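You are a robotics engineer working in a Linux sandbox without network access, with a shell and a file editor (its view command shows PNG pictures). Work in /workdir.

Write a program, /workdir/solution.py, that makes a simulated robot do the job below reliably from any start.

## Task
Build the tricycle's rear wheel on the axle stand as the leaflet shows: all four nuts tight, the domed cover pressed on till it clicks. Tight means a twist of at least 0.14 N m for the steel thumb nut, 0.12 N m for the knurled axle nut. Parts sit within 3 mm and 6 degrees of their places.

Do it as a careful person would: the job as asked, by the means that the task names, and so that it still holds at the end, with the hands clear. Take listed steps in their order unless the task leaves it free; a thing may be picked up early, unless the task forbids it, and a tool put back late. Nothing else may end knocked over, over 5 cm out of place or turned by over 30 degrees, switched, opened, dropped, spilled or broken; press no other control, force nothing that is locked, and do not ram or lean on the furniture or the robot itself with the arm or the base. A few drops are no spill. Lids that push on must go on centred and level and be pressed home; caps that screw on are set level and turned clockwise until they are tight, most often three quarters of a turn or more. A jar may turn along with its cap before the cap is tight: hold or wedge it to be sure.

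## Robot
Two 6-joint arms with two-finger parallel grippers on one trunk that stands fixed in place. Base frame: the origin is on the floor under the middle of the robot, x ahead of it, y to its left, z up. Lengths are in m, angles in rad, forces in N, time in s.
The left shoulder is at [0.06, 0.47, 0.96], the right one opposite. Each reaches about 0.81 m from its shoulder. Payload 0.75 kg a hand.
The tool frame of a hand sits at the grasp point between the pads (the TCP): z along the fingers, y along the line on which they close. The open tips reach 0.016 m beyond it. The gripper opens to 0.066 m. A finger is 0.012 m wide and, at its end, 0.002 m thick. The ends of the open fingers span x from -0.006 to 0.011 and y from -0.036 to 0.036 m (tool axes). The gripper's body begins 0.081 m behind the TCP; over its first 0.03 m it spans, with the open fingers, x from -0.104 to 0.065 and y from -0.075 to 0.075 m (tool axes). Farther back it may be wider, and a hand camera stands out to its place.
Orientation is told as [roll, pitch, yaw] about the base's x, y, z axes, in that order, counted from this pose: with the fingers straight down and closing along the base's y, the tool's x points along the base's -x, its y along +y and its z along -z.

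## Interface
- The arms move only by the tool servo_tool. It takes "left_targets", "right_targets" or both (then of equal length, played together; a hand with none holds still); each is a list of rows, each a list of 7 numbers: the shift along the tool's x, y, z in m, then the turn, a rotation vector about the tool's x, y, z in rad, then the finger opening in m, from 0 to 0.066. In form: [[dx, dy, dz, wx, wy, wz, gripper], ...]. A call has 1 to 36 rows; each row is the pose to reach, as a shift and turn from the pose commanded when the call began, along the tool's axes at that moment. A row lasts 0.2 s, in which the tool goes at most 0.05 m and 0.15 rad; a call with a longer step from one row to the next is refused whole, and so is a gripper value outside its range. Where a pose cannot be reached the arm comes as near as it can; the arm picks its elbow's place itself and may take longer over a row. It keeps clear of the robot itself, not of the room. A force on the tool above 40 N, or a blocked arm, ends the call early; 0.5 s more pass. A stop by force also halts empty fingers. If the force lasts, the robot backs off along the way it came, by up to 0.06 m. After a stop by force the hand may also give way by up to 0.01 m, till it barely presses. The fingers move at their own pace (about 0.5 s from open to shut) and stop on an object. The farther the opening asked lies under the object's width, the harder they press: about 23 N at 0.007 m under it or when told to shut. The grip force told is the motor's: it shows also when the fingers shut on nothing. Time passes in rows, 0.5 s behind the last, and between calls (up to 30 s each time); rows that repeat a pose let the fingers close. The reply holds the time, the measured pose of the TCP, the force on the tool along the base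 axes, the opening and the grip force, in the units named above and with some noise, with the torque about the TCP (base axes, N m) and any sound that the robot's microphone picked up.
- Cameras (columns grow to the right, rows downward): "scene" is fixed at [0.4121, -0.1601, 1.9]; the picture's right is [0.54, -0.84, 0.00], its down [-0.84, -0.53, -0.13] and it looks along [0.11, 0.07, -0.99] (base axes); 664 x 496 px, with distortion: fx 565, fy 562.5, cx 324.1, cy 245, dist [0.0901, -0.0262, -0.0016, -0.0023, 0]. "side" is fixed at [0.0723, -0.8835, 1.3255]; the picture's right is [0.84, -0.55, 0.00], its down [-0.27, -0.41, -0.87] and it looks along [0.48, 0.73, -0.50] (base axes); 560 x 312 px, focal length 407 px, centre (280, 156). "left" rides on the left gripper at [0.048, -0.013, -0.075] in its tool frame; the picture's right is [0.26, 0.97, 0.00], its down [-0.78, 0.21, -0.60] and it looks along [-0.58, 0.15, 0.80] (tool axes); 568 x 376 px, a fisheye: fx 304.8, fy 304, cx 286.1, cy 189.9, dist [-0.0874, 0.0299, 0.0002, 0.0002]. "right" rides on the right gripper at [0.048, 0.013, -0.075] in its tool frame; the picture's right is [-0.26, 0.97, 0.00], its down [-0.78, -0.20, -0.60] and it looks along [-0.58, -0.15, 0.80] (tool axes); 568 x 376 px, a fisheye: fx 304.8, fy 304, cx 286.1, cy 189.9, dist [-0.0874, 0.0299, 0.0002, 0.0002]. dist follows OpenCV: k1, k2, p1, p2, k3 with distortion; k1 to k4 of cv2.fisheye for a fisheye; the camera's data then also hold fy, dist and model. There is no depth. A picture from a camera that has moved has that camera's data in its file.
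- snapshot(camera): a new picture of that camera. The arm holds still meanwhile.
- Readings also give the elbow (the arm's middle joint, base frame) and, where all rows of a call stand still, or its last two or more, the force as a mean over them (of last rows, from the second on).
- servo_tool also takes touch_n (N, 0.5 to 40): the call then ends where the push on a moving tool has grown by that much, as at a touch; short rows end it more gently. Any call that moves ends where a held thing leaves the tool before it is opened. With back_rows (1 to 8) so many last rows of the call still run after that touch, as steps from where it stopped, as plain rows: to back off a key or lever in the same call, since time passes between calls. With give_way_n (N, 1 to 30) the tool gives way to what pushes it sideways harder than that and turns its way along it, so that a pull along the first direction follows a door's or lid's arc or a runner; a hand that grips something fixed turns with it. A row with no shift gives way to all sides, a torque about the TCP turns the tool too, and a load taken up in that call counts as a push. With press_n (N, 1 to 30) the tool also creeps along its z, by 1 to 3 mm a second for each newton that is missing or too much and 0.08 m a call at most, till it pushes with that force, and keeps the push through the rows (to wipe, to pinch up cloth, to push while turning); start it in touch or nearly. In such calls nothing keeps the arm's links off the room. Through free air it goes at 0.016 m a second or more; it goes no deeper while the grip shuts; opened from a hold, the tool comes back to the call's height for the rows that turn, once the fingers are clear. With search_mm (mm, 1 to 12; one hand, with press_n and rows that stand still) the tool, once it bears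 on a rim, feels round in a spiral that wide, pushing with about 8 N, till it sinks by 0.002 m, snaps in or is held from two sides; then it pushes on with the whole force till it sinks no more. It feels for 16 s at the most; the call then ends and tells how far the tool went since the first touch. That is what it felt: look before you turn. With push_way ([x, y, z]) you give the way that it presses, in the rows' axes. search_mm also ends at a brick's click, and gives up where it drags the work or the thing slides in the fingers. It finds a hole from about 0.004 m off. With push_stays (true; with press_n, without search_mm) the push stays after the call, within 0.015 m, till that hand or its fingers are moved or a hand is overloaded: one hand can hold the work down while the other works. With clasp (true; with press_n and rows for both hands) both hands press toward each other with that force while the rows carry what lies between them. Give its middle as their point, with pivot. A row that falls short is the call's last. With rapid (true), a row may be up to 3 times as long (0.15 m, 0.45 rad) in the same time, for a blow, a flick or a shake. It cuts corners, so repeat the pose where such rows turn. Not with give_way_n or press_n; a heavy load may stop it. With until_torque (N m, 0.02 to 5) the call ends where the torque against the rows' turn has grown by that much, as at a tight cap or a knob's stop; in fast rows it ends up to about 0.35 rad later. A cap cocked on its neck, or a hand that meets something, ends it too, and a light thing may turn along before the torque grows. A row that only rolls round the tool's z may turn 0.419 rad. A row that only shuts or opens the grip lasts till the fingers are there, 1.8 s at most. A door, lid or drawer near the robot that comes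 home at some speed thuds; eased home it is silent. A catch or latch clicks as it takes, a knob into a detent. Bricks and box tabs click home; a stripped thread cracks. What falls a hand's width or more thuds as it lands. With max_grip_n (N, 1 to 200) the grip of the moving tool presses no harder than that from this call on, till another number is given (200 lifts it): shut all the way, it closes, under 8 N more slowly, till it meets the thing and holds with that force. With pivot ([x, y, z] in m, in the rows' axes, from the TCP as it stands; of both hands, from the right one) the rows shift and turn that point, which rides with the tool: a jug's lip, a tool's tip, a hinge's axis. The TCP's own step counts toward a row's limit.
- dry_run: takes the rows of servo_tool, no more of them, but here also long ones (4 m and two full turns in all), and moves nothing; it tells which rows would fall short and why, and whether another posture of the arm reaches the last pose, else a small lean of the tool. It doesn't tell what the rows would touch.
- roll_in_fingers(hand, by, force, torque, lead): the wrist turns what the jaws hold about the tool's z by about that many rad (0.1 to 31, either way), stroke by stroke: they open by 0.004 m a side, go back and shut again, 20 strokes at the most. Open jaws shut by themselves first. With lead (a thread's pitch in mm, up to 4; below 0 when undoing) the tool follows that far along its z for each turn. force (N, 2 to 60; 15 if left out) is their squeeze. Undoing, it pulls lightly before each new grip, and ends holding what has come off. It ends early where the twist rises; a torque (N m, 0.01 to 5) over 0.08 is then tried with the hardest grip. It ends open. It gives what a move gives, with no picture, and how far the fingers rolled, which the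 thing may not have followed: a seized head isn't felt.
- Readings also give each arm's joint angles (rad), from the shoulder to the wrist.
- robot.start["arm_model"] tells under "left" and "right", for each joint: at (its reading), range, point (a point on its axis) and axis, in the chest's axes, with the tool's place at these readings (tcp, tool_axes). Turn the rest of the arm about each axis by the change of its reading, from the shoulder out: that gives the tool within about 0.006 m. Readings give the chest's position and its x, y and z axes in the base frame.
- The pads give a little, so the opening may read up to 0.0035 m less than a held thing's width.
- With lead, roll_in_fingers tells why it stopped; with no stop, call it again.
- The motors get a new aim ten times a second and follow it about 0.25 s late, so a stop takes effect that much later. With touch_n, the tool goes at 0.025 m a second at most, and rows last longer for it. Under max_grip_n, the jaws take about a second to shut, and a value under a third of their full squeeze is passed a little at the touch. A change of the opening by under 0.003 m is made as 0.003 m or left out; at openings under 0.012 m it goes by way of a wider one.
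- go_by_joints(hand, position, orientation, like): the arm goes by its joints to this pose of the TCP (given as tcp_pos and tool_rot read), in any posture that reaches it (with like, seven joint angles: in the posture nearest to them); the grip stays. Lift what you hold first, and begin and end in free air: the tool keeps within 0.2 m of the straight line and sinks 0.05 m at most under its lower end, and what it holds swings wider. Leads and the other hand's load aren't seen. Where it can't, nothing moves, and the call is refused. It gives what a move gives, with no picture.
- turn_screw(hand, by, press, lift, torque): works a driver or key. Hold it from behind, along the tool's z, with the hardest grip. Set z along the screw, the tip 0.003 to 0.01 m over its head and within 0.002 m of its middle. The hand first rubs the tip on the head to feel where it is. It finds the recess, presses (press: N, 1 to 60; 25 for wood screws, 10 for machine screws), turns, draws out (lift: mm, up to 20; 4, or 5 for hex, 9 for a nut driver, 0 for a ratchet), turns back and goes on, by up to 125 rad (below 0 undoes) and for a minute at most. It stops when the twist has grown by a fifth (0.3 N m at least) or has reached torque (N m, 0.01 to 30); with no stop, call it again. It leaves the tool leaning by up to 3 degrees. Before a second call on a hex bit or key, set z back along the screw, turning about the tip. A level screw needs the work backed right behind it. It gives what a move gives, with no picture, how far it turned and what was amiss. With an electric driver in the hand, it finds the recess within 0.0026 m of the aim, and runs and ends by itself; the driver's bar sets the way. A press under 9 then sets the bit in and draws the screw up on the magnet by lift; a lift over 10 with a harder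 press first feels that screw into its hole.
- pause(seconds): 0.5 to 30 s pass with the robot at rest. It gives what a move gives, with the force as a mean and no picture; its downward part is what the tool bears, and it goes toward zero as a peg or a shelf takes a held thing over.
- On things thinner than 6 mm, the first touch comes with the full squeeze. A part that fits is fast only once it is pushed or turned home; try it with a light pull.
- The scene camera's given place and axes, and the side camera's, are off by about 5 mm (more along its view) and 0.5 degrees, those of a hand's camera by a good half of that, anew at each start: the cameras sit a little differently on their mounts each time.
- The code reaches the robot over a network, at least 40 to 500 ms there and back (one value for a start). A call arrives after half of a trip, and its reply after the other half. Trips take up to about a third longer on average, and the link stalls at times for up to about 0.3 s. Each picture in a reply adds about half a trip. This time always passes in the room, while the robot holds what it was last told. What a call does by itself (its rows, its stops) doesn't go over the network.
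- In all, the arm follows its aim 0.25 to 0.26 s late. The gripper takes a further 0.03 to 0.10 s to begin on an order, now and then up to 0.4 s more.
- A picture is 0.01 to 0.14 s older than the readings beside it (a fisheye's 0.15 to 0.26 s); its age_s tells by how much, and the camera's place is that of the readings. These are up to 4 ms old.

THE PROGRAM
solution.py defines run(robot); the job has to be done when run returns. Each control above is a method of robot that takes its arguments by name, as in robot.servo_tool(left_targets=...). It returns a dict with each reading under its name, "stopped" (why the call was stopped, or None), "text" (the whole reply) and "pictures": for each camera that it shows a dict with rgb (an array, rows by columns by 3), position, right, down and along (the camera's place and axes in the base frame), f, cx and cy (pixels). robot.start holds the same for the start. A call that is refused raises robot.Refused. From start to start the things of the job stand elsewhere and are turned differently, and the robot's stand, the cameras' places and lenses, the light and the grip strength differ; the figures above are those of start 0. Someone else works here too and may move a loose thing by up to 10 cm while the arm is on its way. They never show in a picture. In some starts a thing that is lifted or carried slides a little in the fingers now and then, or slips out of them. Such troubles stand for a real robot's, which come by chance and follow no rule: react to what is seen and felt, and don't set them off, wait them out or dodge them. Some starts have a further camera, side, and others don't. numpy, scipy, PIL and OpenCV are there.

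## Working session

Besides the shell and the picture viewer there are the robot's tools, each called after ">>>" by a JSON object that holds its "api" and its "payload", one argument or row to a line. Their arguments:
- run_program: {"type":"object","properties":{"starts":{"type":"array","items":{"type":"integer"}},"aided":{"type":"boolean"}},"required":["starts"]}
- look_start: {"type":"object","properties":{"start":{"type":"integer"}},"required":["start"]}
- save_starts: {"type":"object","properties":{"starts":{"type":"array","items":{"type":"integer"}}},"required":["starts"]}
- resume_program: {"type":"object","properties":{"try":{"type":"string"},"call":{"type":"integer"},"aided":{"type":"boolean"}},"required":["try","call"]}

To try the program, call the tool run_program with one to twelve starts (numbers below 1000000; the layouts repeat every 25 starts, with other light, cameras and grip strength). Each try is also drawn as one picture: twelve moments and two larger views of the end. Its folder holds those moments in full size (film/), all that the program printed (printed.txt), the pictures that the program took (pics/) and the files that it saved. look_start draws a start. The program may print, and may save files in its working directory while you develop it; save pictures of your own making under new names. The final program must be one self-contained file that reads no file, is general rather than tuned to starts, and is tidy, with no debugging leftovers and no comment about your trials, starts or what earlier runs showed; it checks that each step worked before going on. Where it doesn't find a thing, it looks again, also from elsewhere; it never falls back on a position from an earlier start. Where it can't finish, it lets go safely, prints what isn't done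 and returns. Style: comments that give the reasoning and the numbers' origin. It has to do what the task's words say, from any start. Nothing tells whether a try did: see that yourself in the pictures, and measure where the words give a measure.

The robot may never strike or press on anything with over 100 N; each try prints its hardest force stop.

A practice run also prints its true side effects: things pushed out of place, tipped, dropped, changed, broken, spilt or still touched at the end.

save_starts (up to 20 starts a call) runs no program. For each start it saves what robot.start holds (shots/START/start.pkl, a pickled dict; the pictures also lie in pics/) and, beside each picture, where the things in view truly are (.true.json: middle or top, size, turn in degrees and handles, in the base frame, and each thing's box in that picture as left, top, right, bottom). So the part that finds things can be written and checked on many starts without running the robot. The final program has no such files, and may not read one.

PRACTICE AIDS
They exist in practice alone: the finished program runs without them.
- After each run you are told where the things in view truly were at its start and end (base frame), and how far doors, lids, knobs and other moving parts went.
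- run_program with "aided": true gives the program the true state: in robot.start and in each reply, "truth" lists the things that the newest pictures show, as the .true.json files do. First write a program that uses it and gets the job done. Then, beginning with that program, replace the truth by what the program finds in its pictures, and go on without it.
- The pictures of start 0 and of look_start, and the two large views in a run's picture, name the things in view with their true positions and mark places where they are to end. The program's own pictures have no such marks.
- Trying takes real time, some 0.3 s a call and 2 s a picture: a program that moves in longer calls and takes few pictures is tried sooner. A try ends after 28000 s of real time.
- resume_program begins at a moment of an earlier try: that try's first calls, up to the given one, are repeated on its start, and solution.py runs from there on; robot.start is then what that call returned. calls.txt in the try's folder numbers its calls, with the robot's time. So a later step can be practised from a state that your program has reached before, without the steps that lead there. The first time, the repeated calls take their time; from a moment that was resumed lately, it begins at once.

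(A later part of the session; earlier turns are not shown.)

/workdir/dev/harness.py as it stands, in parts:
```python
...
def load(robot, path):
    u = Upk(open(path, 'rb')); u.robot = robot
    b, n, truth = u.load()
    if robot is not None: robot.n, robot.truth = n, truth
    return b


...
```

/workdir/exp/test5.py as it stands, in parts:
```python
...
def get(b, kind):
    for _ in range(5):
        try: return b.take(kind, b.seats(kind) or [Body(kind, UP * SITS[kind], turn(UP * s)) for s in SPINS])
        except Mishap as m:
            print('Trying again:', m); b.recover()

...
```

```bash
cd /workdir; cat src/d_arm.py
```

```text
# ---------------------------------------------------------------------- the arms

class Trouble(Exception):
    """The job can't go on, and why."""


class Mishap(Trouble):
    """A step went wrong, but may be tried again."""


ACROSS = np.array([0.0, 1.0, 0.0])
WIDE_OPEN = 66 * MM
# Joint angles here: waist, upper arm from the upright, elbow bend, forearm roll, wrist pitch, hand
# roll. The bounds keep off the stops, the straight elbow and the straight wrist, where it would flip.
LOWEST = np.array([-2.0, -1.0, 0.28, -2.6, 0.3, -2.8])
HIGHEST = np.array([2.0, 1.36, 2.7, 2.6, 2.1, 2.8])
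RESERVE = np.array([0, 0.06, 0.12, 0, 0.15, 0])     # what they leave for a part that is otherwise out of reach
BASE_FRONT, BASE_TOP = 0.195, 0.83      # of the robot's own base, as far as dry runs let a hand come
# Each joint is a spring between its aim and its angle, with dry friction. The figures are fitted to
# the readings of free moves and pushes; "lever" is that of the hand's weight about the joint, in m.
STIFFNESS = np.array([72, 265, 227, 10.4, 37, 10.4])            # N m per rad
FRICTION = np.array([5.8, 2, 2, 1.6, 2, 4]) * 1e-3              # rad that a moving joint trails its aim
FRICTION_PER_LEVER = np.array([0, 23, 21, 26, 9, 0]) * 1e-3     # and more under load
SAG_PER_LEVER = np.array([0, 43, 36, 69, 23, 0]) * 1e-3
SCATTER = np.array([1, 3, 3, 2.5, 2.5, 3]) * 1e-3               # of where a joint comes to rest
JITTER = 0.8 * MM                                               # and of the place that the motors aim for
HELD_UP = 15 * MM       # a free move ends within 9 mm of its goal, even with the tyre's weight
# What sets the true hand apart from the read one, with its usual size: the joints' zeros, the shift
# and turn of the arm's foot against the bench, and the shift and turn of the camera on the hand.
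ERROR_SIZES = np.array([0.015] * 3 + [0.04] * 3 + [0.010] * 3 + [0.010] * 3 + [0.0025] * 3 + [0.004] * 3)


class Arm:
    """One arm: its kinematics, what its pictures have told of its errors, and its moves."""

    def __init__(self, robot, side):
        self.robot, self.side = robot, side
        model = robot.start["arm_model"][side]
        point = np.array(model["point"])
        self.shoulder = point[1] + robot.start["chest position"]
        self.links = [norm(point[3] - point[1]), norm(point[5] - point[3]), norm(model["tcp"] - point[5])]
        self.errors, self.error_cov = np.zeros(18), np.diag(ERROR_SIZES ** 2)
        self.sounds = ""
        self.read(robot.start)
        self.opening, self.friction = WIDE_OPEN, FRICTION.copy()
        # Rows count from the commanded pose, which no reading tells; `aim` is the estimate of it.
        # The doubt is that of its shift and turn, and of each joint's friction.
        self.doubt = np.diag(np.r_[np.zeros(6), 0.3 * (FRICTION + 0.3 * FRICTION_PER_LEVER)] ** 2)
        self.guess_aim()
        self.mounts = []                        # the camera in the tool frame, as the readings give it
        self.mount_match = 0.7                  # share of the fingers' outline that a fit of it has to beat
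        self.cast = None                        # the camera's tint
        self.held = None                        # the part in the fingers, in the tool frame

    # Kinematics as read.

    def chain(self, q):
        """TCP, tool axes and the 6 x 6 Jacobian at the joint angles q."""
        p, R, points, axes = self.shoulder, np.eye(3), [], []
        upper, fore, hand = self.links
        for angle, axis, length in zip(q, (UP, ACROSS, ACROSS, UP, ACROSS, UP), (0, upper, fore, 0, hand, 0)):
            points.append(p)
            axes.append(R @ axis)
            R = R @ turn(axis * angle)
            p = p + R[:, 2] * length
        axes = np.array(axes)
        return p, R, np.vstack([cross(axes, p - np.array(points)).T, axes.T])

    def angles(self, p, R):
        upper, fore, hand = self.links
        wrist = p - R[:, 2] * hand - self.shoulder
        bend = np.arccos(np.clip((wrist @ wrist - upper ** 2 - fore ** 2) / (2 * upper * fore), -1, 1))
        waist = azimuth_of(wrist)
        lift = (np.arctan2(norm(wrist[:2]), wrist[2])
                - np.arctan2(fore * np.sin(bend), upper + fore * np.cos(bend)))
        W = (turn(UP * waist) @ turn(ACROSS * (lift + bend))).T @ R
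        return np.array([waist, lift, bend, np.arctan2(W[1, 2], W[0, 2]), np.arccos(np.clip(W[2, 2], -1, 1)),
                         np.arctan2(W[2, 1], -W[2, 0])])

    def read(self, reply):
        R = Rotation.from_euler("xyz", reply[self.side + "_tool_rot"]).as_matrix() @ FINGERS_DOWN
        self.q = self.angles(np.array(reply[self.side + "_tcp_pos"]), R)
        self.width = reply[self.side + "_gripper_width"]
        self.sounds += reply.get("heard") or ""

    # Kinematics as calibrated.

    def pose(self, q=None):
        """Where the hand truly is, in the bench's frame."""
        p, R, _ = self.chain((self.q if q is None else q) + self.errors[:6])
        foot = turn(self.errors[9:12])
        return self.shoulder + self.errors[6:9] + foot @ (p - self.shoulder), foot @ R

    def solve(self, p, R):
        foot = turn(self.errors[9:12])
        return self.angles(self.shoulder + (p - self.shoulder - self.errors[6:9]) @ foot,
                           foot.T @ R) - self.errors[:6]

    def slack(self, p, R, stretch=False):
        """How far (rad) the joint nearest to its bound is inside it; below 0 the pose is out of reach."""
        q = self.solve(p, R)
        return (np.minimum(q - LOWEST, HIGHEST - q) + stretch * RESERVE).min()

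    def base_gap(self, p, R):
        """From the hand at this pose to the robot's base, which the arm avoids by its own readings."""
        if p[0] > BASE_FRONT + 0.2 or p[2] > BASE_TOP + 0.1:
            return np.inf
        p, R, _ = self.chain(self.solve(p, R))
        X = p + hand_points(WIDE_OPEN) @ R.T
        return np.maximum(X[:, 0] - BASE_FRONT, X[:, 2] - BASE_TOP).min()

    def mount(self):
        p, R = (np.mean(values, 0) for values in zip(*self.mounts))
        return p, Rotation.from_matrix(R).as_matrix()

    def camera(self, q):
        """The camera's true pose, and how it changes (shift, turn) with each of the errors."""
        p, R = self.pose(q)
        offset, axes = self.mount()
        eye = p + R @ (offset + self.errors[12:15])
        joints = self.chain(q + self.errors[:6])[2]
        J = np.zeros((6, 18))
        J[:, :6] = np.vstack([joints[:3] - skew(eye - p) @ joints[3:], joints[3:]])
        J[:, 6:12] = np.block([[np.eye(3), -skew(eye - self.shoulder)], [np.zeros((3, 3)), np.eye(3)]])
        J[:, 12:] = np.kron(np.eye(2), R)
        return eye, R @ turn(self.errors[15:]) @ axes, J

    def hand_in(self, view):
        """The hand's pose when the view was taken, from the camera's."""
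        offset, axes = self.mount()
        R = view.R @ (turn(self.errors[15:]) @ axes).T
        return view.p - R @ (offset + self.errors[12:15]), R

    def calibrate_mount(self, picture):
        """The fingers show where the camera sits on the hand. Of all pictures and tries, the best fit counts."""
        view = self.view_of(picture)
        view.hidden = View(picture).hidden
        offset, axes = self.mount()
        view.p, view.R = offset, axes
        fingers = [Body(f"finger {s}", ACROSS * s * self.width / 2) for s in (1, -1)]
        edges = [visible_edges(view, finger) for finger in fingers]
        points = np.vstack([finger.p + edge[0] for finger, edge in zip(fingers, edges)])
        normals, field = np.vstack([edge[2] for edge in edges]), edge_map(view, 1.5)
        # From nearer or farther, the pads' inner edges pass for the fingers' own; so each depth gets its try.
        for depth in np.arange(-12, 12.1, 2):
            shifts = np.mgrid[-8:8.1:0.8, -7:7.1:0.8, depth:depth + 1].reshape(3, -1).T * MM
            view.p, view.R = offset, axes
            score = edge_agreement(view, field, view.project(points - shifts[:, None]), normals)
            expect(view, ERROR_SIZES[12], ERROR_SIZES[15]).p = offset + shifts[score.argmax()]
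            fit([view], fingers, (5, 4, 3, 2, 1.5))
            if view.match > self.mount_match:
                self.mount_match = view.match
                self.errors[12:] = np.r_[view.p - offset, rotvec(view.R @ axes.T)]
                self.error_cov[12:, 12:] = view.cov + np.diag([0.3 * MM] * 3 + [0.001] * 3) ** 2

    def view_of(self, picture):
        """The picture as a View at the calibrated pose, with the fingers masked out."""
        view = View(picture, 1.0 if self.cast is None else self.cast)
        p, R, _ = self.chain(self.q)
        self.mounts.append(((view.p - p) @ R, R.T @ view.R))
        offset, axes = self.mount()
        R = view.R @ axes.T
        view.q = self.q = self.angles(view.p - R @ offset, R)     # the picture has the newest reading
        # The joints creep and flex a little between pictures, so old pictures slowly lose weight.
        self.error_cov[6:12, 6:12] += np.diag([0.3 * MM] * 3 + [0.0004] * 3) ** 2
        self.expect_view(view)
        p, R = self.pose()
        mask = np.zeros(view.hidden.shape, np.uint8)
        share = np.linspace(0, 1, 5)[:, None, None, None]     # straight edges bend in a fisheye
        for side in (1, -1):
            for piece in FINGER:
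                corners = (piece + ACROSS * self.width / 2) * (1, side, 1)
                points = (corners[:, None] * share + corners * (1 - share)).reshape(-1, 3)
                cv2.fillConvexPoly(mask, cv2.convexHull(view.project(p + points @ R.T).astype(np.int32)), 1)
        view.hidden |= cv2.dilate(mask, np.ones((7, 7))) > 0
        return view

    def expect_view(self, view):
        """Set a view to the camera's calibrated pose, free to move by as much as that is in doubt."""
        view.p, view.R, J = self.camera(view.q)
        view.cov = J @ self.error_cov @ J.T + np.diag([0.15 * MM] * 3 + [0.0006] * 3) ** 2
        view.prior, view.placed = (view.p.copy(), view.R.copy(), np.linalg.inv(view.cov)), False
        return view.prior

    def snapshot(self):
        picture = self.robot.snapshot(camera=self.side)["pictures"][self.side]
        if self.cast is None:       # the first picture is a wide one, with the table behind the fingers
            self.cast = colour_cast(picture)
            self.calibrate_mount(picture)
        return self.view_of(picture)

    def learn(self, view, prior):
        """Kalman step: take the view's fitted pose into the errors."""
        p, R, information = prior
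        gain = self.error_cov @ self.camera(view.q)[2].T @ information
        self.errors += gain @ np.r_[view.p - p, rotvec(view.R @ R.T)]
        self.error_cov -= gain @ (np.linalg.inv(information) - view.cov) @ gain.T

    # The commanded pose.

    def lead(self, q, way):
        """How far the aim is ahead of joints that slide up (way 1) or down (-1) in angle, or hang free (0)."""
        lever = -self.chain(q)[2][2]
        return way * np.maximum(self.friction + FRICTION_PER_LEVER * np.abs(lever), 5e-4) - SAG_PER_LEVER * lever

    def aim_change(self):
        """How the joints' aims change with a shift of the commanded pose and a turn about the shoulder."""
        p, _, J = self.chain(self.aim)
        return np.linalg.solve(J, np.block([[np.eye(3), -skew(p - self.shoulder)], [np.zeros((3, 3)), np.eye(3)]]))

    def guess_aim(self):
        """Start afresh: the aim lies somewhere within each joint's friction."""
        self.aim = self.q + self.lead(self.q, 0)
        band = np.linalg.solve(self.aim_change(), np.diag(self.lead(self.q, 1) - self.lead(self.q, 0)))
        self.doubt[:6], self.doubt[:, :6] = 0, 0
        self.doubt[:6, :6] = band @ band.T

    def track_aim(self, miss, way, far):
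        """Kalman step after a free move `far` long: where the joints came to rest tells of aim and friction."""
        self.doubt += np.diag([0.15 * MM + 0.02 * far] * 3 + [2e-4 + 0.02 * far] * 3 + [1e-4] * 6) ** 2
        H = np.c_[self.aim_change(), -np.diag(way)]
        noise = np.diag(SCATTER / np.maximum(np.abs(way), 0.05)) ** 2   # a joint that stood still tells nothing
        noise += JITTER ** 2 * H[:, :3] @ H[:, :3].T
        gain = self.doubt @ H.T @ np.linalg.inv(H @ self.doubt @ H.T + noise)
        change = gain @ np.clip(miss, -0.04, 0.04)
        self.aim = self.aim + H[:, :6] @ change[:6]
        self.friction = np.clip(self.friction + change[6:], FRICTION - 0.005, FRICTION + 0.005)
        self.doubt -= gain @ H @ self.doubt

    # Moves.

    def rows_between(self, start, end, pace):
        """Joint aims from `start` to `end`, in steps a tenth under the 0.05 m and 0.15 rad that a row may go."""
        for n in itertools.count(1):
            rows = np.linspace(start, end, n + 1)
            poses = [self.chain(row) for row in rows]
            if all(norm(p1 - p0) < 0.044 * pace and norm(rotvec(R0.T @ R1)) < 0.138 * pace
                   for (p0, R0, _), (p1, R1, _) in zip(poses, poses[1:])):
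                return list(rows[1:])

    def send(self, aims, **options):
        """Play these joint aims as rows. False if `until_torque` ended it."""
        rows = [row for start, end in zip([self.aim] + aims, aims)
                for row in self.rows_between(start, end, 3 if options.get("rapid") else 1)]
        while rows:
            part, rows = rows[:36], rows[36:]
            p0, R0, _ = self.chain(self.aim)
            targets = [[*((p - p0) @ R0).tolist(), *rotvec(R0.T @ R).tolist(), float(self.opening)]
                       for p, R, _ in map(self.chain, part)]
            try:
                reply = self.robot.servo_tool(**{self.side + "_targets": targets}, **options)
            except self.robot.Refused as refusal:
                raise Mishap(f"a move was refused ({refusal})")
            self.read(reply)
            stop = reply["stopped"] or ("out of reach" in reply["text"] and "the arm fell short of its aim")
            if stop:
                self.guess_aim()    # a stop sets the commanded pose anew
                if "torque grew" in stop:
                    return False
                raise Mishap(stop)
            self.aim = part[-1]
        return True

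    def follow(self, path, rest=1, free=True, opening=None, **options):
        """Take the joints along `path`, leading each by its friction.

        `rest`: rows to stand still at the end. `free`: nothing is touched. With an `opening`, the
        fingers go there before the arm moves.
        """
        start, last, way, aims = self.pose()[0], self.q, np.zeros(6), []
        if opening is not None:
            self.opening, aims = opening, [self.aim]
        for q in path:
            # A joint with no way to go is aimed at the middle of its friction, where jitter moves it least.
            way += np.minimum(np.abs(q - last) / 0.003, 1) * (np.sign(q - last) - way)
            aims.append(q + self.lead(q, way))
            last = q
        if not self.send(aims + aims[-1:] * rest, **options):
            return False
        if free and rest:
            if norm(self.pose()[0] - self.pose(last)[0]) > HELD_UP:
                raise Mishap(f"something is in the {self.side} hand's way")
            self.track_aim(self.q - last, way, norm(self.pose()[0] - start))
        return True

    def torques(self, force):
        return self.chain(self.q)[2][:3].T @ (force * np.ones(3))

    def dip(self, depth):
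        """The change of joint aims that lies `depth` lower and, if the hand is held up, pushes straight down."""
        bend = self.torques(-UP) / STIFFNESS
        return bend * depth / (bend @ self.torques(-UP))

    def push(self, force):
        """Lean on what the hand touches with this force (N); with none, take all strain off it."""
        torques = self.torques(force)
        aim = self.q + self.lead(self.q, np.clip(torques / 0.1, -1, 1)) + torques / STIFFNESS
        self.send([self.aim + (aim - self.aim) * share for share in (0.35, 0.7, 1, 1)])

    def line(self, p, R, step=0.03, start=None):
        """Joint angles along the straight way to a pose, eased at both ends."""
        p0, R0 = start or self.pose()
        w = rotvec(R @ R0.T)
        n = int(max(norm(p - p0) / step, norm(w) / 0.1)) + 1
        return [self.solve(p0 + (p - p0) * s, turn(w * s) @ R0) for s in eased(n)]

    def move(self, p, R, step=0.03, **options):
        return self.follow(self.line(p, R, step), **options)

    def arc(self, start, end, step=0.04):
        """A long way: straight in the joints, which never takes the wrist through its flip."""
        (p0, R0), (p1, R1) = self.pose(start), self.pose(end)
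        n = int(max(norm(p1 - p0) / step, norm(rotvec(R1 @ R0.T)) / 0.11, np.abs(end - start).max() / 0.2)) + 1
        return [start + (end - start) * s for s in eased(n)]

    def settle(self, p, R, tolerance, tries, step):
        """Go to a pose and correct until the TCP is within `tolerance` (m; one, or one per axis)."""
        for tried in range(tries):
            if norm((self.pose()[0] - p) / tolerance) < 1 + 0.15 * tried:
                break
            self.move(p, R, step, rest=2)

    def rise(self, height, rest=0):
        p, R = self.pose()
        self.move(p + UP * height, R, 0.012, rest=rest)

    def grip(self, opening):
        self.opening = float(np.clip(opening, 0, WIDE_OPEN))
        self.send([self.aim])


def eased(n):
    """Shares of a way in about n steps; longer ways get short first and last steps against sway."""
    steps = np.ones(n) if n < 3 else np.r_[0.4, np.ones(n - 1), 0.4, 0.2]
    return np.cumsum(steps) / steps.sum()
```

```bash
cd /workdir; cat > tmp/l214.py <<'E'
import pickle, numpy as np, sys
np.set_printoptions(precision=3, suppress=True, linewidth=200)
L = pickle.load(open('runs/044_start214/log.pkl','rb'))
print(type(L), len(L)); print(type(L[0]), L[0].keys() if isinstance(L[0], dict) else [type(x) for x in L[0]])
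E
python3 tmp/l214.py; sed -n 1,80p exp/harness.py 2>/dev/null || ls exp; cat build.sh
```

```text
<class 'list'> 113
<class 'dict'> dict_keys(['n', 'call', 'kw', 'rep'])
body.py
e1.py
e10.py
e11.py
e12.py
e13.py
e14.py
e15.py
e16.py
e2.py
e3.py
e4.py
e5.py
e6.py
e7.py
e8.py
e9.py
full.py
r.py
test4.py
test5.py
walk.py
#!/bin/bash
# build.sh [experiment file]: with an experiment, the dev harness is appended
cd /workdir
if [ -n "$1" ]; then cat src/*.py dev/harness.py "$1" > solution.py; else cat src/*.py > solution.py; fi
python3 -c "import ast;ast.parse(open('solution.py').read())" && wc -l solution.py
```

```bash
cd /workdir; cat > tmp/l214.py <<'E'
import pickle, numpy as np, sys
np.set_printoptions(precision=3, suppress=True, linewidth=200)
L = pickle.load(open('runs/044_start214/log.pkl','rb'))
for e in L:
    n = e['n']
    if 13 <= n <= 20 or 40 <= n <= 62:
        r = e['rep']; kw = e['kw']
        side = 'right' if 'right_targets' in kw else 'left' if 'left_targets' in kw else kw.get('camera')
        rows = kw.get(str(side) + '_targets', [])
        if side == 'right' and rows:
            print(n, len(rows), np.array(rows[-1]), '|', np.array(r['right_tcp_pos']), np.array(r['right_tool_rot']), np.array(r['right_ft_force']), np.array(r['right_joint angles']), np.array(r['right_elbow']), (r['stopped'] or '')[:25])
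        else: print(n, e['call'], side)
for n in (16, 44, 60):
    print([e for e in L if e['n'] == n][0]['rep']['text'][:1200])
E
python3 tmp/l214.py
```

```text
13 servo_tool left
14 snapshot left
15 servo_tool left
16 16 [-0.404  0.127  0.172  0.002 -0.667 -0.148  0.066] | [ 0.562 -0.135  0.772] [-0.05  -0.438  0.464] [ 6.4  5.  -0.6] [ 0.628  0.86   0.     1.264 -0.213  0.604  0.325] [ 0.275 -0.313  1.11 ] stopped in row 13 (right 
17 servo_tool left
18 servo_tool left
19 4 [0.    0.    0.    0.    0.    0.    0.066] | [ 0.561 -0.135  0.772] [-0.054 -0.434  0.47 ] [4.1 3.7 1.3] [ 0.628  0.859  0.     1.267 -0.209  0.606  0.318] [ 0.275 -0.314  1.111] 
20 1 [0.    0.    0.    0.    0.    0.    0.066] | [ 0.561 -0.136  0.772] [-0.054 -0.433  0.47 ] [4.9 4.1 0.6] [ 0.628  0.859  0.     1.267 -0.209  0.606  0.318] [ 0.275 -0.314  1.111] 
40 servo_tool left
41 servo_tool left
42 servo_tool left
43 servo_tool left
44 15 [-0.341  0.221  0.163 -0.09  -0.455 -0.593  0.066] | [ 0.491 -0.086  0.79 ] [ 0.035 -0.264  0.829] [4.5 6.  1. ] [ 0.705  0.82   0.     1.227  0.091  0.838 -0.182] [ 0.258 -0.301  1.121] stopped in row 12 (right 
45 servo_tool left
46 servo_tool left
47 4 [0.    0.    0.    0.    0.    0.    0.066] | [ 0.49  -0.086  0.79 ] [ 0.036 -0.26   0.829] [5.4 3.5 0.6] [ 0.705  0.819  0.     1.232  0.091  0.841 -0.182] [ 0.258 -0.302  1.122] 
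48 1 [0.    0.    0.    0.    0.    0.    0.066] | [ 0.49  -0.087  0.79 ] [ 0.036 -0.26   0.829] [5.2 3.3 0.6] [ 0.705  0.819  0.     1.232  0.091  0.841 -0.182] [ 0.258 -0.302  1.122] 
49 9 [-0.017  0.052  0.083  0.247 -0.05   0.463  0.066] | [ 0.517 -0.042  0.785] [-0.063 -0.39   0.375] [3.2 3.7 1.4] [ 0.824  0.981  0.     0.96  -0.286  0.897  0.606] [ 0.252 -0.263  1.078] stopped in row 7 (right h
50 servo_tool left
51 servo_tool left
52 4 [0.    0.    0.    0.    0.    0.    0.066] | [ 0.517 -0.042  0.785] [-0.063 -0.388  0.37 ] [1.2 0.4 0.2] [ 0.824  0.979  0.     0.96  -0.288  0.899  0.613] [ 0.252 -0.263  1.078] 
53 1 [0.    0.    0.    0.    0.    0.    0.066] | [ 0.517 -0.042  0.785] [-0.063 -0.388  0.37 ] [0.1 1.3 0.3] [ 0.824  0.979  0.     0.96  -0.288  0.899  0.613] [ 0.252 -0.263  1.078] 
54 5 [-0.023 -0.    -0.04  -0.01  -0.017  0.007  0.066] | [ 0.516 -0.042  0.813] [-0.065 -0.377  0.368] [-0.3 -0.3 -2. ] [ 0.824  0.944  0.     0.929 -0.269  0.972  0.586] [ 0.249 -0.266  1.088] 
55 12 [ 0.056  0.002  0.101 -0.425  0.059 -0.775  0.066] | [ 0.532 -0.033  0.791] [ 0.024 -0.405  1.101] [-2.9 -2.2  3.9] [ 0.691  1.016  0.     0.869  0.229  0.904 -0.524] [ 0.281 -0.287  1.067] stopped in row 10 (right 
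56 servo_tool left
57 servo_tool left
58 4 [0.    0.    0.    0.    0.    0.    0.066] | [ 0.531 -0.033  0.791] [ 0.021 -0.403  1.098] [-0.7  0.3  2. ] [ 0.695  1.016  0.     0.869  0.222  0.902 -0.517] [ 0.28  -0.287  1.067] 
59 1 [0.    0.    0.    0.    0.    0.    0.066] | [ 0.531 -0.033  0.791] [ 0.021 -0.403  1.098] [-0.8  0.1  1.6] [ 0.695  1.016  0.     0.869  0.222  0.902 -0.517] [ 0.28  -0.287  1.067] 
60 9 [0.055 0.044 0.066 0.212 0.106 0.439 0.066] | [ 0.517 -0.023  0.771] [-0.007 -0.435  0.588] [ 1.5 -3.6 34. ] [ 0.805  0.991  0.     1.    -0.147  0.731  0.305] [ 0.257 -0.266  1.075] 
61 servo_tool left
62 servo_tool left
t: 34.9
left_tcp_pos: [0.2405, 0.3246, 0.9846]
left_tool_rot: [-0.017, -0.028, -0.358]
left_ft_force: [-0.6, -0.7, 0.5]
left_torque: [0.06, 0.01, 0.01]
left_gripper_width: 0.066
left_gripper_force: 0.0
left_joint angles: [0.672, -0.41, 0.0, 2.232, 0.009, 1.288, 0.309]
left_elbow: [0.009, 0.51, 1.2589]
right_tcp_pos: [0.5621, -0.1346, 0.7721]
right_tool_rot: [-0.05, -0.438, 0.464]
right_ft_force: [6.4, 5.0, -0.6]
right_torque: [-0.07, 0.12, -0.04]
right_gripper_width: 0.066
right_gripper_force: 0.0
right_joint angles: [0.628, 0.86, 0.0, 1.264, -0.213, 0.604, 0.325]
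right_elbow: [0.2752, -0.313, 1.1099]
right joints allow a turn about the tool's z of: [2.618, -3.316]
chest position: [0.0001, -0.0001, 0.9598]
chest axes: [[1.0, 0.0001, 0.0], [-0.0001, 1.0, 0.0], [0.0, 0.0, 1.0]]
stops so far: 1, the hardest at 40 N
stopped in row 13 (right hand): the force on the tool passed its limit at 40 N (the readings are from after the stop); the commanded pose is now the measured one
t: 85.9
left_tcp_pos: [0.238, 0.3269, 0.9859]
left_tool_rot: [-0.021, -0.021, -0.342]
left_ft_force: [0.9, 0.4, 0.3]
left_torque: [-0.02, 0.05, -0.03]
left_gripper_width: 0.0316
left_gripper_force: 0.1
left_joint angles: [0.665, -0.419, 0.0, 2.236, 0.016, 1.3, 0.318]
left_elbow: [0.007, 0.5119, 1.2581]
right_tcp_pos: [0.4907, -0.0856, 0.7901]
right_tool_rot: [0.035, -0.264, 0.829]
right_ft_force: [4.5, 6.0, 1.0]
right_torque: [0.0, -0.13, 0.07]
right_gripper_width: 0.066
right_gripper_force: 0.1
right_joint angles: [0.705, 0.82, 0.0, 1.227, 0.091, 0.838, -0.182]
right_elbow: [0.2581, -0.301, 1.1208]
right joints allow a turn about the tool's z of: [3.142, -2.793]
chest position: [0.0001, 0.0, 0.9598]
chest axes: [[1.0, 0.0001, 0.0], [-0.0001, 1.0, 0.0], [0.0, 0.0, 1.0]]
stops so far: 2, the hardest at 40 N
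stopped in row 12 (right hand): the force on the tool passed its limit at 40 N (the readings are from after the stop); the commanded pose is now the measured one
t: 108.2
left_tcp_pos: [0.2368, 0.3279, 0.99]
left_tool_rot: [-0.011, -0.007, -0.347]
left_ft_force: [-1.6, 0.9, -0.5]
left_mean force: [-0.76, 0.84, -0.34]
left_torque: [-0.03, -0.03, 0.02]
left_gripper_width: 0.0615
left_gripper_force: 0.0
left_joint angles: [0.67, -0.417, 0.0, 2.218, 0.009, 1.332, 0.319]
left_elbow: [0.007, 0.5119, 1.2581]
right_tcp_pos: [0.5172, -0.023, 0.7707]
right_tool_rot: [-0.007, -0.435, 0.588]
right_ft_force: [1.5, -3.6, 34.0]
right_mean force: [1.61, -3.49, 33.99]
right_torque: [0.74, 0.71, 0.32]
right_gripper_width: 0.0646
right_gripper_force: 0.0
right_joint angles: [0.805, 0.991, 0.0, 1.0, -0.147, 0.731, 0.305]
right_elbow: [0.2571, -0.266, 1.075]
right joints allow a turn about the tool's z of: [2.618, -3.316]
chest position: [-0.0007, -0.0005, 0.9598]
chest axes: [[1.0, 0.0, 0.0007], [0.0, 1.0, 0.0002], [-0.0007, -0.0002, 1.0]]
stops so far: 4, the hardest at 40 N
```

```bash
cd /workdir; cat src/f_bench.py; cat tmp/replay.py
```

```text
# ------------------------------------------------------------- what lies where

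WORK_AREA = (0.23, 0.57)    # half sizes, about the board's middle, of where parts are sought


class Bench:
    """The robot's picture of the work place, and the looking that keeps it true."""

    def __init__(self, robot):
        self.robot = robot
        self.left, self.right = self.arms = [Arm(robot, side) for side in ("left", "right")]
        self.board = self.pegs = None
        self.overseer = None    # the fixed camera that found the board: its name, place and axes
        self.stand = None       # with all that is built round the axle
        self.wheel = None       # what is built off the axle and can spin about it: studs, holes, thumb nuts
        self.loose, self.built = [], []     # the loose parts; the kinds of the built ones
        self.strange = []       # places where something showed that could not be made out

    @property
    def axle(self):
        return self.stand.p

    def other(self, arm):
        return self.left if arm is self.right else self.right

    def on_board(self, p):
        """How far (m) inside the board's edge a place is, and the way out over the nearest edge."""
        local = (p - self.board.p) @ self.board.R
        inside = BOARD_HALF - np.abs(local[:2])
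        i = inside.argmin()
        return inside[i], self.board.R[:, i] * np.sign(local[i])

    def ledge(self, X):
        """Height over the board of the wheel's dish or the stand's foot, where one lies under a point; else 0."""
        x, y, z = np.abs((X - self.axle) @ self.stand.R).T / MM
        in_dish = ("drilled disc" in self.built) & (np.hypot(x, y) < 63) & (z > 53)
        return np.select([in_dish, (x < 50) & (y < 65) & (z > 14.6)], [53 * MM, 14.6 * MM], 0)

    def floor(self, p):
        """The height of what lies under a point: the wheel's dish, the stand's foot, the board or the table."""
        return self.board.p[2] + (float(self.ledge(p)) or -BOARD_THICKNESS * (self.on_board(p)[0] < 0))

    def headroom(self, X, margin):
        """Least height of these points over the table, or over the board taken `margin` wider."""
        local = (X - self.board.p) @ self.board.R
        return (local[:, 2] + BOARD_THICKNESS * (np.abs(local[:, :2]) > BOARD_HALF + margin).any(1)).min()

    def held(self, arm):
        return [arm.held.borne_by(*arm.pose())] if arm.held else []

    def standing(self):
        return [self.stand, self.pegs] + [self.wheel] * ("studded disc" in self.built) + self.loose

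    def things(self, but=None):
        return [body for body in self.standing() if body is not but] + self.held(self.left) + self.held(self.right)

    # Room for the hand.

    def gap(self, X, but):
        """From these points to the nearest thing. Fingertips may come close to a floor; that is planned apart."""
        ledge = self.ledge(X)
        X = np.c_[X[:, :2], np.maximum(X[:, 2], (self.board.p[2] + ledge + 6 * MM) * (ledge > 0))]
        return min((body.shape.distance((X - body.p) @ body.R).min() for body in self.standing()
                    if body is not but and norm(body.p - X[0]) < 0.3), default=np.inf)

    def clearance(self, arm, p, R, opening, but=None):
        """Least distance from the hand at this pose to the table, the things on it and the robot's base."""
        X = p + hand_points(opening) @ R.T
        ahead, _, up = ((X - self.board.p) @ self.board.R).T
        return min(self.gap(X, but), self.headroom(X, 3 * MM) + 6 * MM, arm.base_gap(p, R) - 4 * MM,
                   (0.197 + 0.5 * up - ahead).min())    # the leaflet leans back from 4 cm behind the board

    def rest(self, arm):
        """Up and back beside the trunk, clear of the other arm's work and the scene camera's view."""
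        p = np.array([0.24, 0.33 * np.sign(arm.shoulder[1]), 0.98])
        if norm(arm.pose()[0] - p) > 0.04:
            self.cross_to(arm, p, leaning(0.5 * azimuth_of(p - arm.shoulder), 0), rest=0)

    def cross_to(self, arm, p, R, rest=2):
        """Go to a pose over everything that stands in the way."""
        here, axes = arm.pose()
        for lift in np.arange(0, 0.2, 0.015):
            level = min(here[2], p[2]) + lift
            over = [np.r_[point[:2], max(point[2], level)] for point in (here, p)]
            start, end = arm.solve(over[0], axes), arm.solve(over[1], R)
            if all(self.clear_way(arm, *arm.pose(q)) for q in arm.arc(start, end, 0.01)[1:-2]):
                break
        up, down = over[0][2] - here[2], over[1][2] - p[2]
        path = arm.line(over[0], axes, min(up / 2.5, 0.03)) if up > 1 * MM else []
        path += arm.arc(start, end)
        # The way down ends gently, or the arm would still be sinking when a picture is taken.
        path += arm.line(p, R, min(down / 2.5, 0.025), (over[1], R)) if down > 1 * MM else []
        arm.follow(path, rest)

    def clear_way(self, arm, p, R):
        """Whether a hand in passing, and what it holds, keeps a safe distance from everything."""
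        if self.stand is None:
            return p[2] > 0.9
        if arm.held:
            kind, axes = arm.held.kind, R @ arm.held.R
            angle = np.arange(24) * np.pi / 12
            ring = RADIUS[kind] * np.c_[np.cos(angle), np.sin(angle), 0 * angle]
            X = p + R @ arm.held.p + np.vstack([ring * s for s in (0, 0.25, 0.5, 0.75, 1)]) @ axes.T
            if X[:, 2].min() < self.board.p[2] + 0.012 or any(
                    body.shape.distance((X - body.p) @ body.R).min() < 0.013
                    for body in self.standing()):
                return False
        openings = (arm.width, max(arm.width, arm.opening))     # the fingers may open on the way
        return p[2] > self.board.p[2] + 0.035 and all(self.clearance(arm, p, R, width) > 0.018 for width in openings)

    # Looking.

    def picture(self, camera):
        return self.robot.snapshot(camera=camera)["pictures"][camera]

    def look(self, arm, *hiders):
        """A picture from the hand, its pose fitted to the board, the stand and the wheel so far."""
        view = arm.snapshot()
        self.place(arm, view, hiders)
        return view

    def place(self, arm, view, hiders=()):
        """Fit the view to the landmarks; if they lie on its edges, the arm learns from that."""
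        cov, hiders, trials = arm.error_cov, list(hiders) + self.held(self.left) + self.held(self.right), []
        # The stand is loose on the board, and a hand at work on it may shift it.
        near = norm((arm.pose(view.q)[0] - self.axle)[:2]) < 0.12
        for lost in (0, 0.3):       # the second time as if the arm's errors had changed by that share
            arm.error_cov = cov + np.diag(np.r_[lost * ERROR_SIZES[:12], np.zeros(6)]) ** 2
            view.assumed = arm.expect_view(view), arm.error_cov
            starts = [copy.copy(view)]
            if np.trace(view.cov[3:, 3:]) > (0.25 * DEG) ** 2:  # enough to take one edge for its neighbour
                starts.append(copy.copy(view))
                align_by_wood(starts[-1], self.board, self.standing() + hiders)
            best = max((self.fitted(start, hiders, near) for start in starts), key=evidence)
            trials.append((evidence(best, lost / 10), best))
            if near and any(mark.seen > 20 and mark.match < 0.6 for mark in (best.stand, best.wheel)):
                # The search slides the stand on the board; a wrong height needs tries of its own.
                for start, up in [(view, 0), (best, 0)] + [(view, 5 * MM), (view, -5 * MM)] * (lost > 0):
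                    trial = copy.copy(view)
                    trial.p, trial.R = start.p + UP * up, start.R
                    trials.append((evidence(self.fitted(trial, hiders, near, True), lost / 10 + 0.01), trial))
            best = max(trials, key=lambda trial: trial[0])[1]
            if best.match > 0.5:
                break
        self.stand.match, self.stand.seen = best.stand.match, best.stand.seen
        # A soft picture shows about 0.4 of the outlines; a wrong pose lays under 0.3 on edges.
        if best.seen > 40 and best.match > 0.33:
            view.__dict__.update(best.__dict__, placed=True)
            prior, arm.error_cov = view.assumed
            arm.learn(view, prior)
            self.set_stand(view.stand.p, azimuth_of(view.stand.R[:, 0]), azimuth_of(view.wheel.R[:, 0]))
        else:
            arm.error_cov = cov
            arm.expect_view(view)
            view.prior, view.match, view.seen = None, 0, 0

    def fitted(self, view, hiders, touched, search=False):
        """One try at placing a view, along with the stand and the wheel, which spins at a touch."""
        stand, wheel = view.stand, view.wheel = self.stand.copy(), self.wheel.copy()
        if search:
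            shifted_to_edges(view, view.edges(), stand, 10 * MM, 1 * MM, hiders)
            wheel.p = stand.p
        play = 0.7 * MM if touched else 0.15 * MM
        marks = [self.board, self.pegs, expect(stand, (play, play, 0.05 * MM), 0.0005, play / 0.15)]
        if "studded disc" in self.built:
            if norm(view.p - self.axle) < 0.3:
                spun_to_edges(view, wheel, [stand] + hiders, np.arange(-1, 1.01, 0.025 if search else 0.125)
                              * (60 if search else 12) * DEG)
            marks.append(expect(wheel, (0.7 * MM, 0.7 * MM, 0.3 * MM), 0.004, 0.02))
        # Loose parts tie the pictures together where little else shows, but only loosely.
        near = [body for body in self.loose if norm(body.p - view.p) < 0.3 and body.resting]
        marks += [expect(body.copy(), (1 * MM, 1 * MM, 0.3 * MM), 0.003, 0.02) for body in near]
        fit([view], marks, (4, 3, 2, 1.5), [body for body in self.loose if body not in near] + hiders)
        return view

    def set_stand(self, place, yaw, spin):
        self.stand.p = self.wheel.p = np.r_[place[:2], self.board.p[2]]
        self.stand.R, self.wheel.R = turn(UP * yaw), turn(UP * spin)

    def look_at(self, arm, point, distance, attempt=0):
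        """Look at a point from `distance` or a little more, as steeply as the arm can; each attempt from a new side."""
        leans, turns = (-0.15, 0.05, 0.25, 0.45, 0.65), np.roll((0, 0.3, -0.3, 0.6, -0.6), -attempt)
        # Just short of the fingertips, the picture is free on both sides.
        sight = unit(np.array([-0.42, 0.0, 0.9]))
        outward = azimuth_of(point - arm.shoulder)
        for far, lean, off in itertools.product((distance, distance + 0.03, distance + 0.06), leans, turns):
            R = leaning(0.7 * outward + off, lean)
            p = point - R @ (arm.mount()[0] + far * sight)
            if arm.slack(p, R) > 0.04 and self.clearance(arm, p, R, WIDE_OPEN) > 0.025:
                self.rest(self.other(arm))
                arm.opening = WIDE_OPEN
                self.cross_to(arm, p, R)
                return self.look(arm)
        return None

    def recognise(self, view, place, kinds, least=0.45):
        """The part of one of these kinds that best explains the edges near a place, or None.

        `least`: the share of its outline that has to lie on edges, in every direction.
        """
        others = [body for body in self.things() if body not in self.loose or norm((body.middle - place)[:2]) > 0.02]
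        # A lying part is tried at headings so close that its ends move 4 px from one to the next.
        guesses, step = [], np.clip(4 * norm(place - view.p) / view.focal[0] / (10 * MM), 10 * DEG, 30 * DEG)
        for kind in kinds:
            for body, resting in self.guesses(kind, place, step):
                odds = 1 if body.tilt < 0.01 else 0.85 if body.tilt < 3 else 0.75    # most parts stand upright
                merit = shifted_to_edges(view, view.edges(), body, 12 * MM, 1.5 * MM, others)
                guesses.append((merit * odds, odds, resting, body))
        best, tried = None, []
        for merit, odds, resting, body in sorted(guesses, key=lambda guess: -guess[0]):
            if merit <= 0 or len(tried) == 8 or any(
                    kind == body.kind and axis @ body.axis > 0.95 and norm(middle - body.middle) < 3 * MM
                    for kind, axis, middle in tried):
                continue
            tried.append((body.kind, body.axis, body.middle))
            self.refine(body, [view], resting, others, (4, 3, 2, 1.5))
            if body.kind.endswith("disc"):
                spun_to_edges(view, body, others, np.arange(-60, 60, 1.5) * DEG)
                self.refine(body, [view], resting, others, (2, 1.5))
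            body.merit = (body.all_round - least + 0.1) * body.seen * odds
            outline = body.p + body.shape.outline(UP, 2 * MM)[0] @ body.R.T
            sunk = not resting and self.headroom(outline, -2 * MM) < -2.5 * MM
            if (body.seen > 15 and body.all_round > least and not sunk and colour_fits(view, body)
                    and (best is None or body.merit > best.merit)):
                best = body
        return best

    def guesses(self, kind, place, step):
        """The ways in which a part may lie at a place, each with whether it stands flat."""
        inside, outward = self.on_board(place)
        top, radius, half = self.board.p[2], RADIUS[kind], HEIGHT[kind] / 2
        floors = [z for z, there in ((top, inside > -0.012), (top - BOARD_THICKNESS, inside < 0.012 - radius)) if there]
        floors += [self.floor(place)] * int(self.floor(place) > top)
        poses = [(floor + half, UP, True) for floor in floors]
        if kind == "washer":
            poses.append((top + PEG_SHOULDER + half, UP, True))
        if kind in ("thumb nut", "bush"):
            poses += [(floor + half, -UP, True) for floor in floors]
        if kind in SMALL and radius < 0.015:
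            full = np.pi if kind in EITHER_WAY_UP else 2 * np.pi
            # Of two like ends, the top is the one that fell outwards, off the board.
            ways = azimuth_of(outward) + np.arange(-full / 2, full / 2, step)
            poses += [(floor + radius, heading(way), False) for floor in floors for way in ways]
        if -radius - 0.012 < inside < 0.014:    # over half off the board, resting on its edge
            for tilt in (np.arcsin(min(BOARD_THICKNESS / (share * radius), 0.7)) for share in (1, 1.7)):
                poses.append((top - BOARD_THICKNESS + radius * np.sin(tilt) + half * np.cos(tilt),
                              UP * np.cos(tilt) + outward * np.sin(tilt), False))
        for z, axis, resting in poses:
            yield Body(kind, np.r_[place[:2], z] - axis * half, swing(UP, axis)), resting

    def refine(self, body, views, resting, others, reaches=(3, 2, 1.5), steady=False):
        """Fit a loose part; one that stands flat keeps its height and stays level."""
        spin = 0.1 if body.kind.endswith("disc") else 0.01
        if resting or steady:
            expect(body, (0.01, 0.01, 0.4 * MM if resting else 1 * MM), 0.005, spin)
        else:
            expect(body, (0.01, 0.01, 2 * MM), 0.2)
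        fit(views, [body], reaches, others)
        body.resting = resting

    def note(self, body):
        """Enter a part that was seen, unless a clearer sighting speaks against it."""
        rivals = [old for old in self.loose if norm(old.middle - body.middle) < 0.018]
        left = COUNT.get(body.kind, 1) - self.built.count(body.kind)
        alike = sorted((old for old in self.loose if old.kind == body.kind and old not in rivals),
                       key=lambda old: -old.merit)
        rivals += alike[max(left - 1, 0):]
        if left and all(body.merit > old.merit for old in rivals):
            self.loose = [old for old in self.loose if old not in rivals] + [body]
            self.strange += [old.middle for old in rivals]
        else:
            self.strange.append(body.middle)

    def doubtful(self):
        """The places where something showed that no known part accounts for."""
        self.strange = [place for i, place in enumerate(self.strange)
                        if all(norm((place - other)[:2]) > 0.02 for other in self.strange[:i])
                        and all(norm((place - body.middle)[:2]) > RADIUS[body.kind] + 0.008 for body in self.loose)]
        return self.strange

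    def missing(self):
        """The kinds of which a part is not accounted for."""
        known = self.built + [body.kind for body in self.loose + self.held(self.left) + self.held(self.right)]
        return [kind for kind in BIG + SMALL if known.count(kind) < COUNT.get(kind, 1)]

    def nearer_arm(self, place):
        return self.right if norm((place - self.right.shoulder)[:2]) < 0.72 else self.left

    def spot_small(self, view):
        """Note all small parts that a hand's picture shows."""
        plane = Body("board", self.board.p + UP * 0.01, self.board.R)
        for score, place in blobs(view, plane, WORK_AREA):
            around = place + np.array([(0, 0, 0), (1, 0, 0), (-1, 0, 0), (0, 1, 0), (0, -1, 0)]) * 6 * MM
            if not any(body.shape.blocks((around - body.p) @ body.R, (view.p - body.p) @ body.R).sum() > 3
                       for body in self.things() if body.kind not in SMALL):
                body = self.recognise(view, place, SMALL)
                if body:
                    self.note(body)
                elif score > 0.17:
                    self.strange.append(place)

    def spot_fallen(self, view):
        """Note a missing small part that lies on the stand's foot or in the wheel's dish."""
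        kinds = [kind for kind in self.missing() if kind in SMALL]
        for radius, count in ((30 * MM, 9), (50 * MM, 15)):     # places about 2 cm apart
            for angle in np.arange(count) * 2 * np.pi / count:
                place = self.axle + radius * heading(angle) + UP * 0.1
                body = self.recognise(view, np.r_[place[:2], self.floor(place) + 0.01], kinds)
                if body and body.seen > 50 and self.floor(body.middle) > self.board.p[2] and all(
                        mark.shape.distance((body.middle[None] - mark.p) @ mark.R)[0] > 2 * MM
                        for mark in self.standing() if mark not in self.loose):     # and is not a built one
                    self.note(body)

    def spot_big(self, view, kinds=BIG):
        plane = Body("board", self.board.p + UP * 0.012, self.board.R)
        for group in (("tyre",), ("studded disc", "drilled disc")):
            for _, place in colour_places(view, group[0], plane, WORK_AREA) if set(group) & set(kinds) else ():
                body = norm((place - self.axle)[:2]) > 0.1 and self.recognise(view, place, group)
                if body:
                    self.note(body)

    def survey(self):
        """Look over the whole board with both hands, and from other places while parts are missing."""
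        self.strange = []
        for attempt, (x, shift) in enumerate(((-0.09, 0), (-0.03, 0.08), (-0.12, -0.08))):
            for arm, stations in ((self.right, (0.03, -0.15, -0.33)), (self.left, (0.16, 0.34))):
                views = [self.look_at(arm, self.board.p + self.board.R @ (x, shift + y, 0), 0.3) for y in stations]
                for view in filter(None, views):
                    self.place(arm, view)   # again, with what the later pictures have taught
                    if view.placed:
                        self.spot_big(view)
                        self.spot_small(view)
            for place in sorted(self.doubtful(), key=lambda place: -self.on_board(place)[0])[:4]:
                view = self.missing() and self.look_at(self.nearer_arm(place), place, 0.15)
                if view and view.placed:
                    self.spot_small(view)
            view = self.missing() and self.look_at(self.right, self.axle + UP * 0.05, 0.19, 2 * attempt)
            if view and view.placed:
                self.spot_fallen(view)
            if not self.missing():
                return

    def find_board(self, camera):
        """Fit the board and the stand to a fixed camera's picture; they then define the bench's frame."""
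        picture = self.picture(camera)
        view = View(picture, colour_cast(picture))
        reach = Body("board", (0.55, 0, 0.75))     # the area before the robot, at the height of a table
        _, place, yaw = max(((*best, yaw) for yaw in np.arange(-30, 31, 3) * DEG
                             for best in colour_places(view, "board", reach, (0.55, 0.9), yaw)[:1]),
                            key=lambda found: found[0], default=(0, None, 0))
        if place is None:
            return False
        fixture = Body("fixture", place, turn(UP * yaw))
        shifted_to_edges(view, view.edges(), fixture, 0.03, 0.003)
        fit([view], [expect(fixture, (0.02, 0.02, 0.005), 0.002, 0.05)], (8, 5, 3, 2, 1.5))
        # The board is level, which the camera's given pose misses by a little.
        fixture.R = turn(UP * azimuth_of(fixture.R[:, 0]))
        fit([expect(view, 0.008, 0.7 * DEG)], [expect(fixture, (0.01, 0.01, 1e-5), 1e-4, 0.05)], (3, 2, 1.5))
        if fixture.all_round < 0.4:
            return False
        self.board, self.pegs, self.stand, self.wheel = (
            Body(kind, place).borne_by(fixture.p, fixture.R)
            for kind, place in (("board", np.zeros(3)), ("pegs", PEG), ("stand", AXLE), ("wheel", AXLE)))
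        self.overseer = camera, view.p, view.R
        self.spot_big(view)
        return True

    def find_stand(self):
        """Seek the stand with the fixed camera, as far round as someone may have moved it."""
        for arm in self.arms:
            self.rest(arm)
        picture = self.picture(self.overseer[0])
        view = View(picture, colour_cast(picture))
        _, view.p, view.R = self.overseer
        trials = []
        for turned, reach in [(0, 0)] + [(turned * DEG, 0.11) for turned in (0, -8, 8, -16, 16)]:
            stand = self.stand.copy()
            stand.R = turn(UP * turned) @ stand.R
            shifted_to_edges(view, view.edges(), stand, reach, 2 * MM)
            fit([view], [expect(stand, (3 * MM, 3 * MM, 0.1 * MM), 0.001, 0.05)], (3, 2, 1.5))
            trials.append((stand.all_round - reach - 0.2 * abs(turned), turned, stand))     # less change is likelier
        _, turned, stand = max(trials, key=lambda trial: trial[0])
        if stand.all_round > 0.3 and norm(stand.p - self.axle) > 9 * MM:    # up to there, the hands see it better
            self.set_stand(stand.p, azimuth_of(stand.R[:, 0]), azimuth_of(self.wheel.R[:, 0]) + turned)
"""replay a logged run offline with its own solution.py; record the misses of the free moves"""
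import sys,os,pickle,json,cv2,numpy as np,io,contextlib
run=os.path.abspath(sys.argv[1]); name=os.path.basename(run)
d='/tmp/rp/'+name; os.makedirs(d,exist_ok=True); os.chdir(d)
log=pickle.load(open(run+'/log.pkl','rb'))
import glob
P=sorted((f for f in glob.glob(run+'/pics/*.png') if not os.path.basename(f).startswith('000')),key=lambda f:int(os.path.basename(f).split('_')[0]))
class Stub:
    class Refused(Exception): pass
    start=pickle.load(open(run+'/start.pkl','rb')); n=0; dev=0
    def call(s,name,kw):
        e=log[s.n]; s.n+=1
        assert e['call']==name,(s.n,name)
        rep=dict(e['rep'])
        if name=='snapshot':
            f=P.pop(0)[:-4]; assert f.endswith(kw['camera']),f; p=json.load(open(f+'.json')); p['rgb']=cv2.imread(f+'.png')[...,::-1].copy(); rep['pictures']={kw['camera']:p}
        else:
            k=[k for k in kw if k.endswith('targets')][0]
            s.dev=max(s.dev,np.abs(np.array(kw[k][-1])-e['kw'][k][-1]).max())
        return rep
    def snapshot(s,**k): return s.call('snapshot',k)
    def servo_tool(s,**k): return s.call('servo_tool',k)
G={'__name__':'x'}; exec(compile(open(run+'/solution.py').read(),'sol','exec'),G)
G['Bench'].look=G['_look']; G['save']=lambda *a:0
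M=[]; stub=Stub(); _t=G['Arm'].track_aim
def ta(arm,miss,way,far):
    f=sys._getframe(1); c=[]
    while f and len(c)<6: c.append(f.f_code.co_name); f=f.f_back
    M.append((stub.n,(arm.pose()[0]-arm.pose(arm.q-miss)[0])*1e3,far,arm.held and arm.held.kind,[x for x in c[1:] if x!='g'][:3])); _t(arm,miss,way,far)
G['Arm'].track_aim=ta
out=sys.stdout
sys.stdout=io.StringIO()
G['run'](stub)
sys.stdout=out
if stub.n<len(log): print(open('out.txt').read()[-600:])
pickle.dump(M,open('/tmp/rp/%s.pkl'%name,'wb'))
e=np.array([np.linalg.norm(m[1]) for m in M]); print(name,'calls',stub.n,len(log),'dev %.4f'%stub.dev,'n',len(e),np.percentile(e,(50,90,99,100)).round(1))
for i in np.argsort(-e)[:4]: print('   ',M[i][0],M[i][1].round(1),'%.2f'%M[i][2],*M[i][3:])
```

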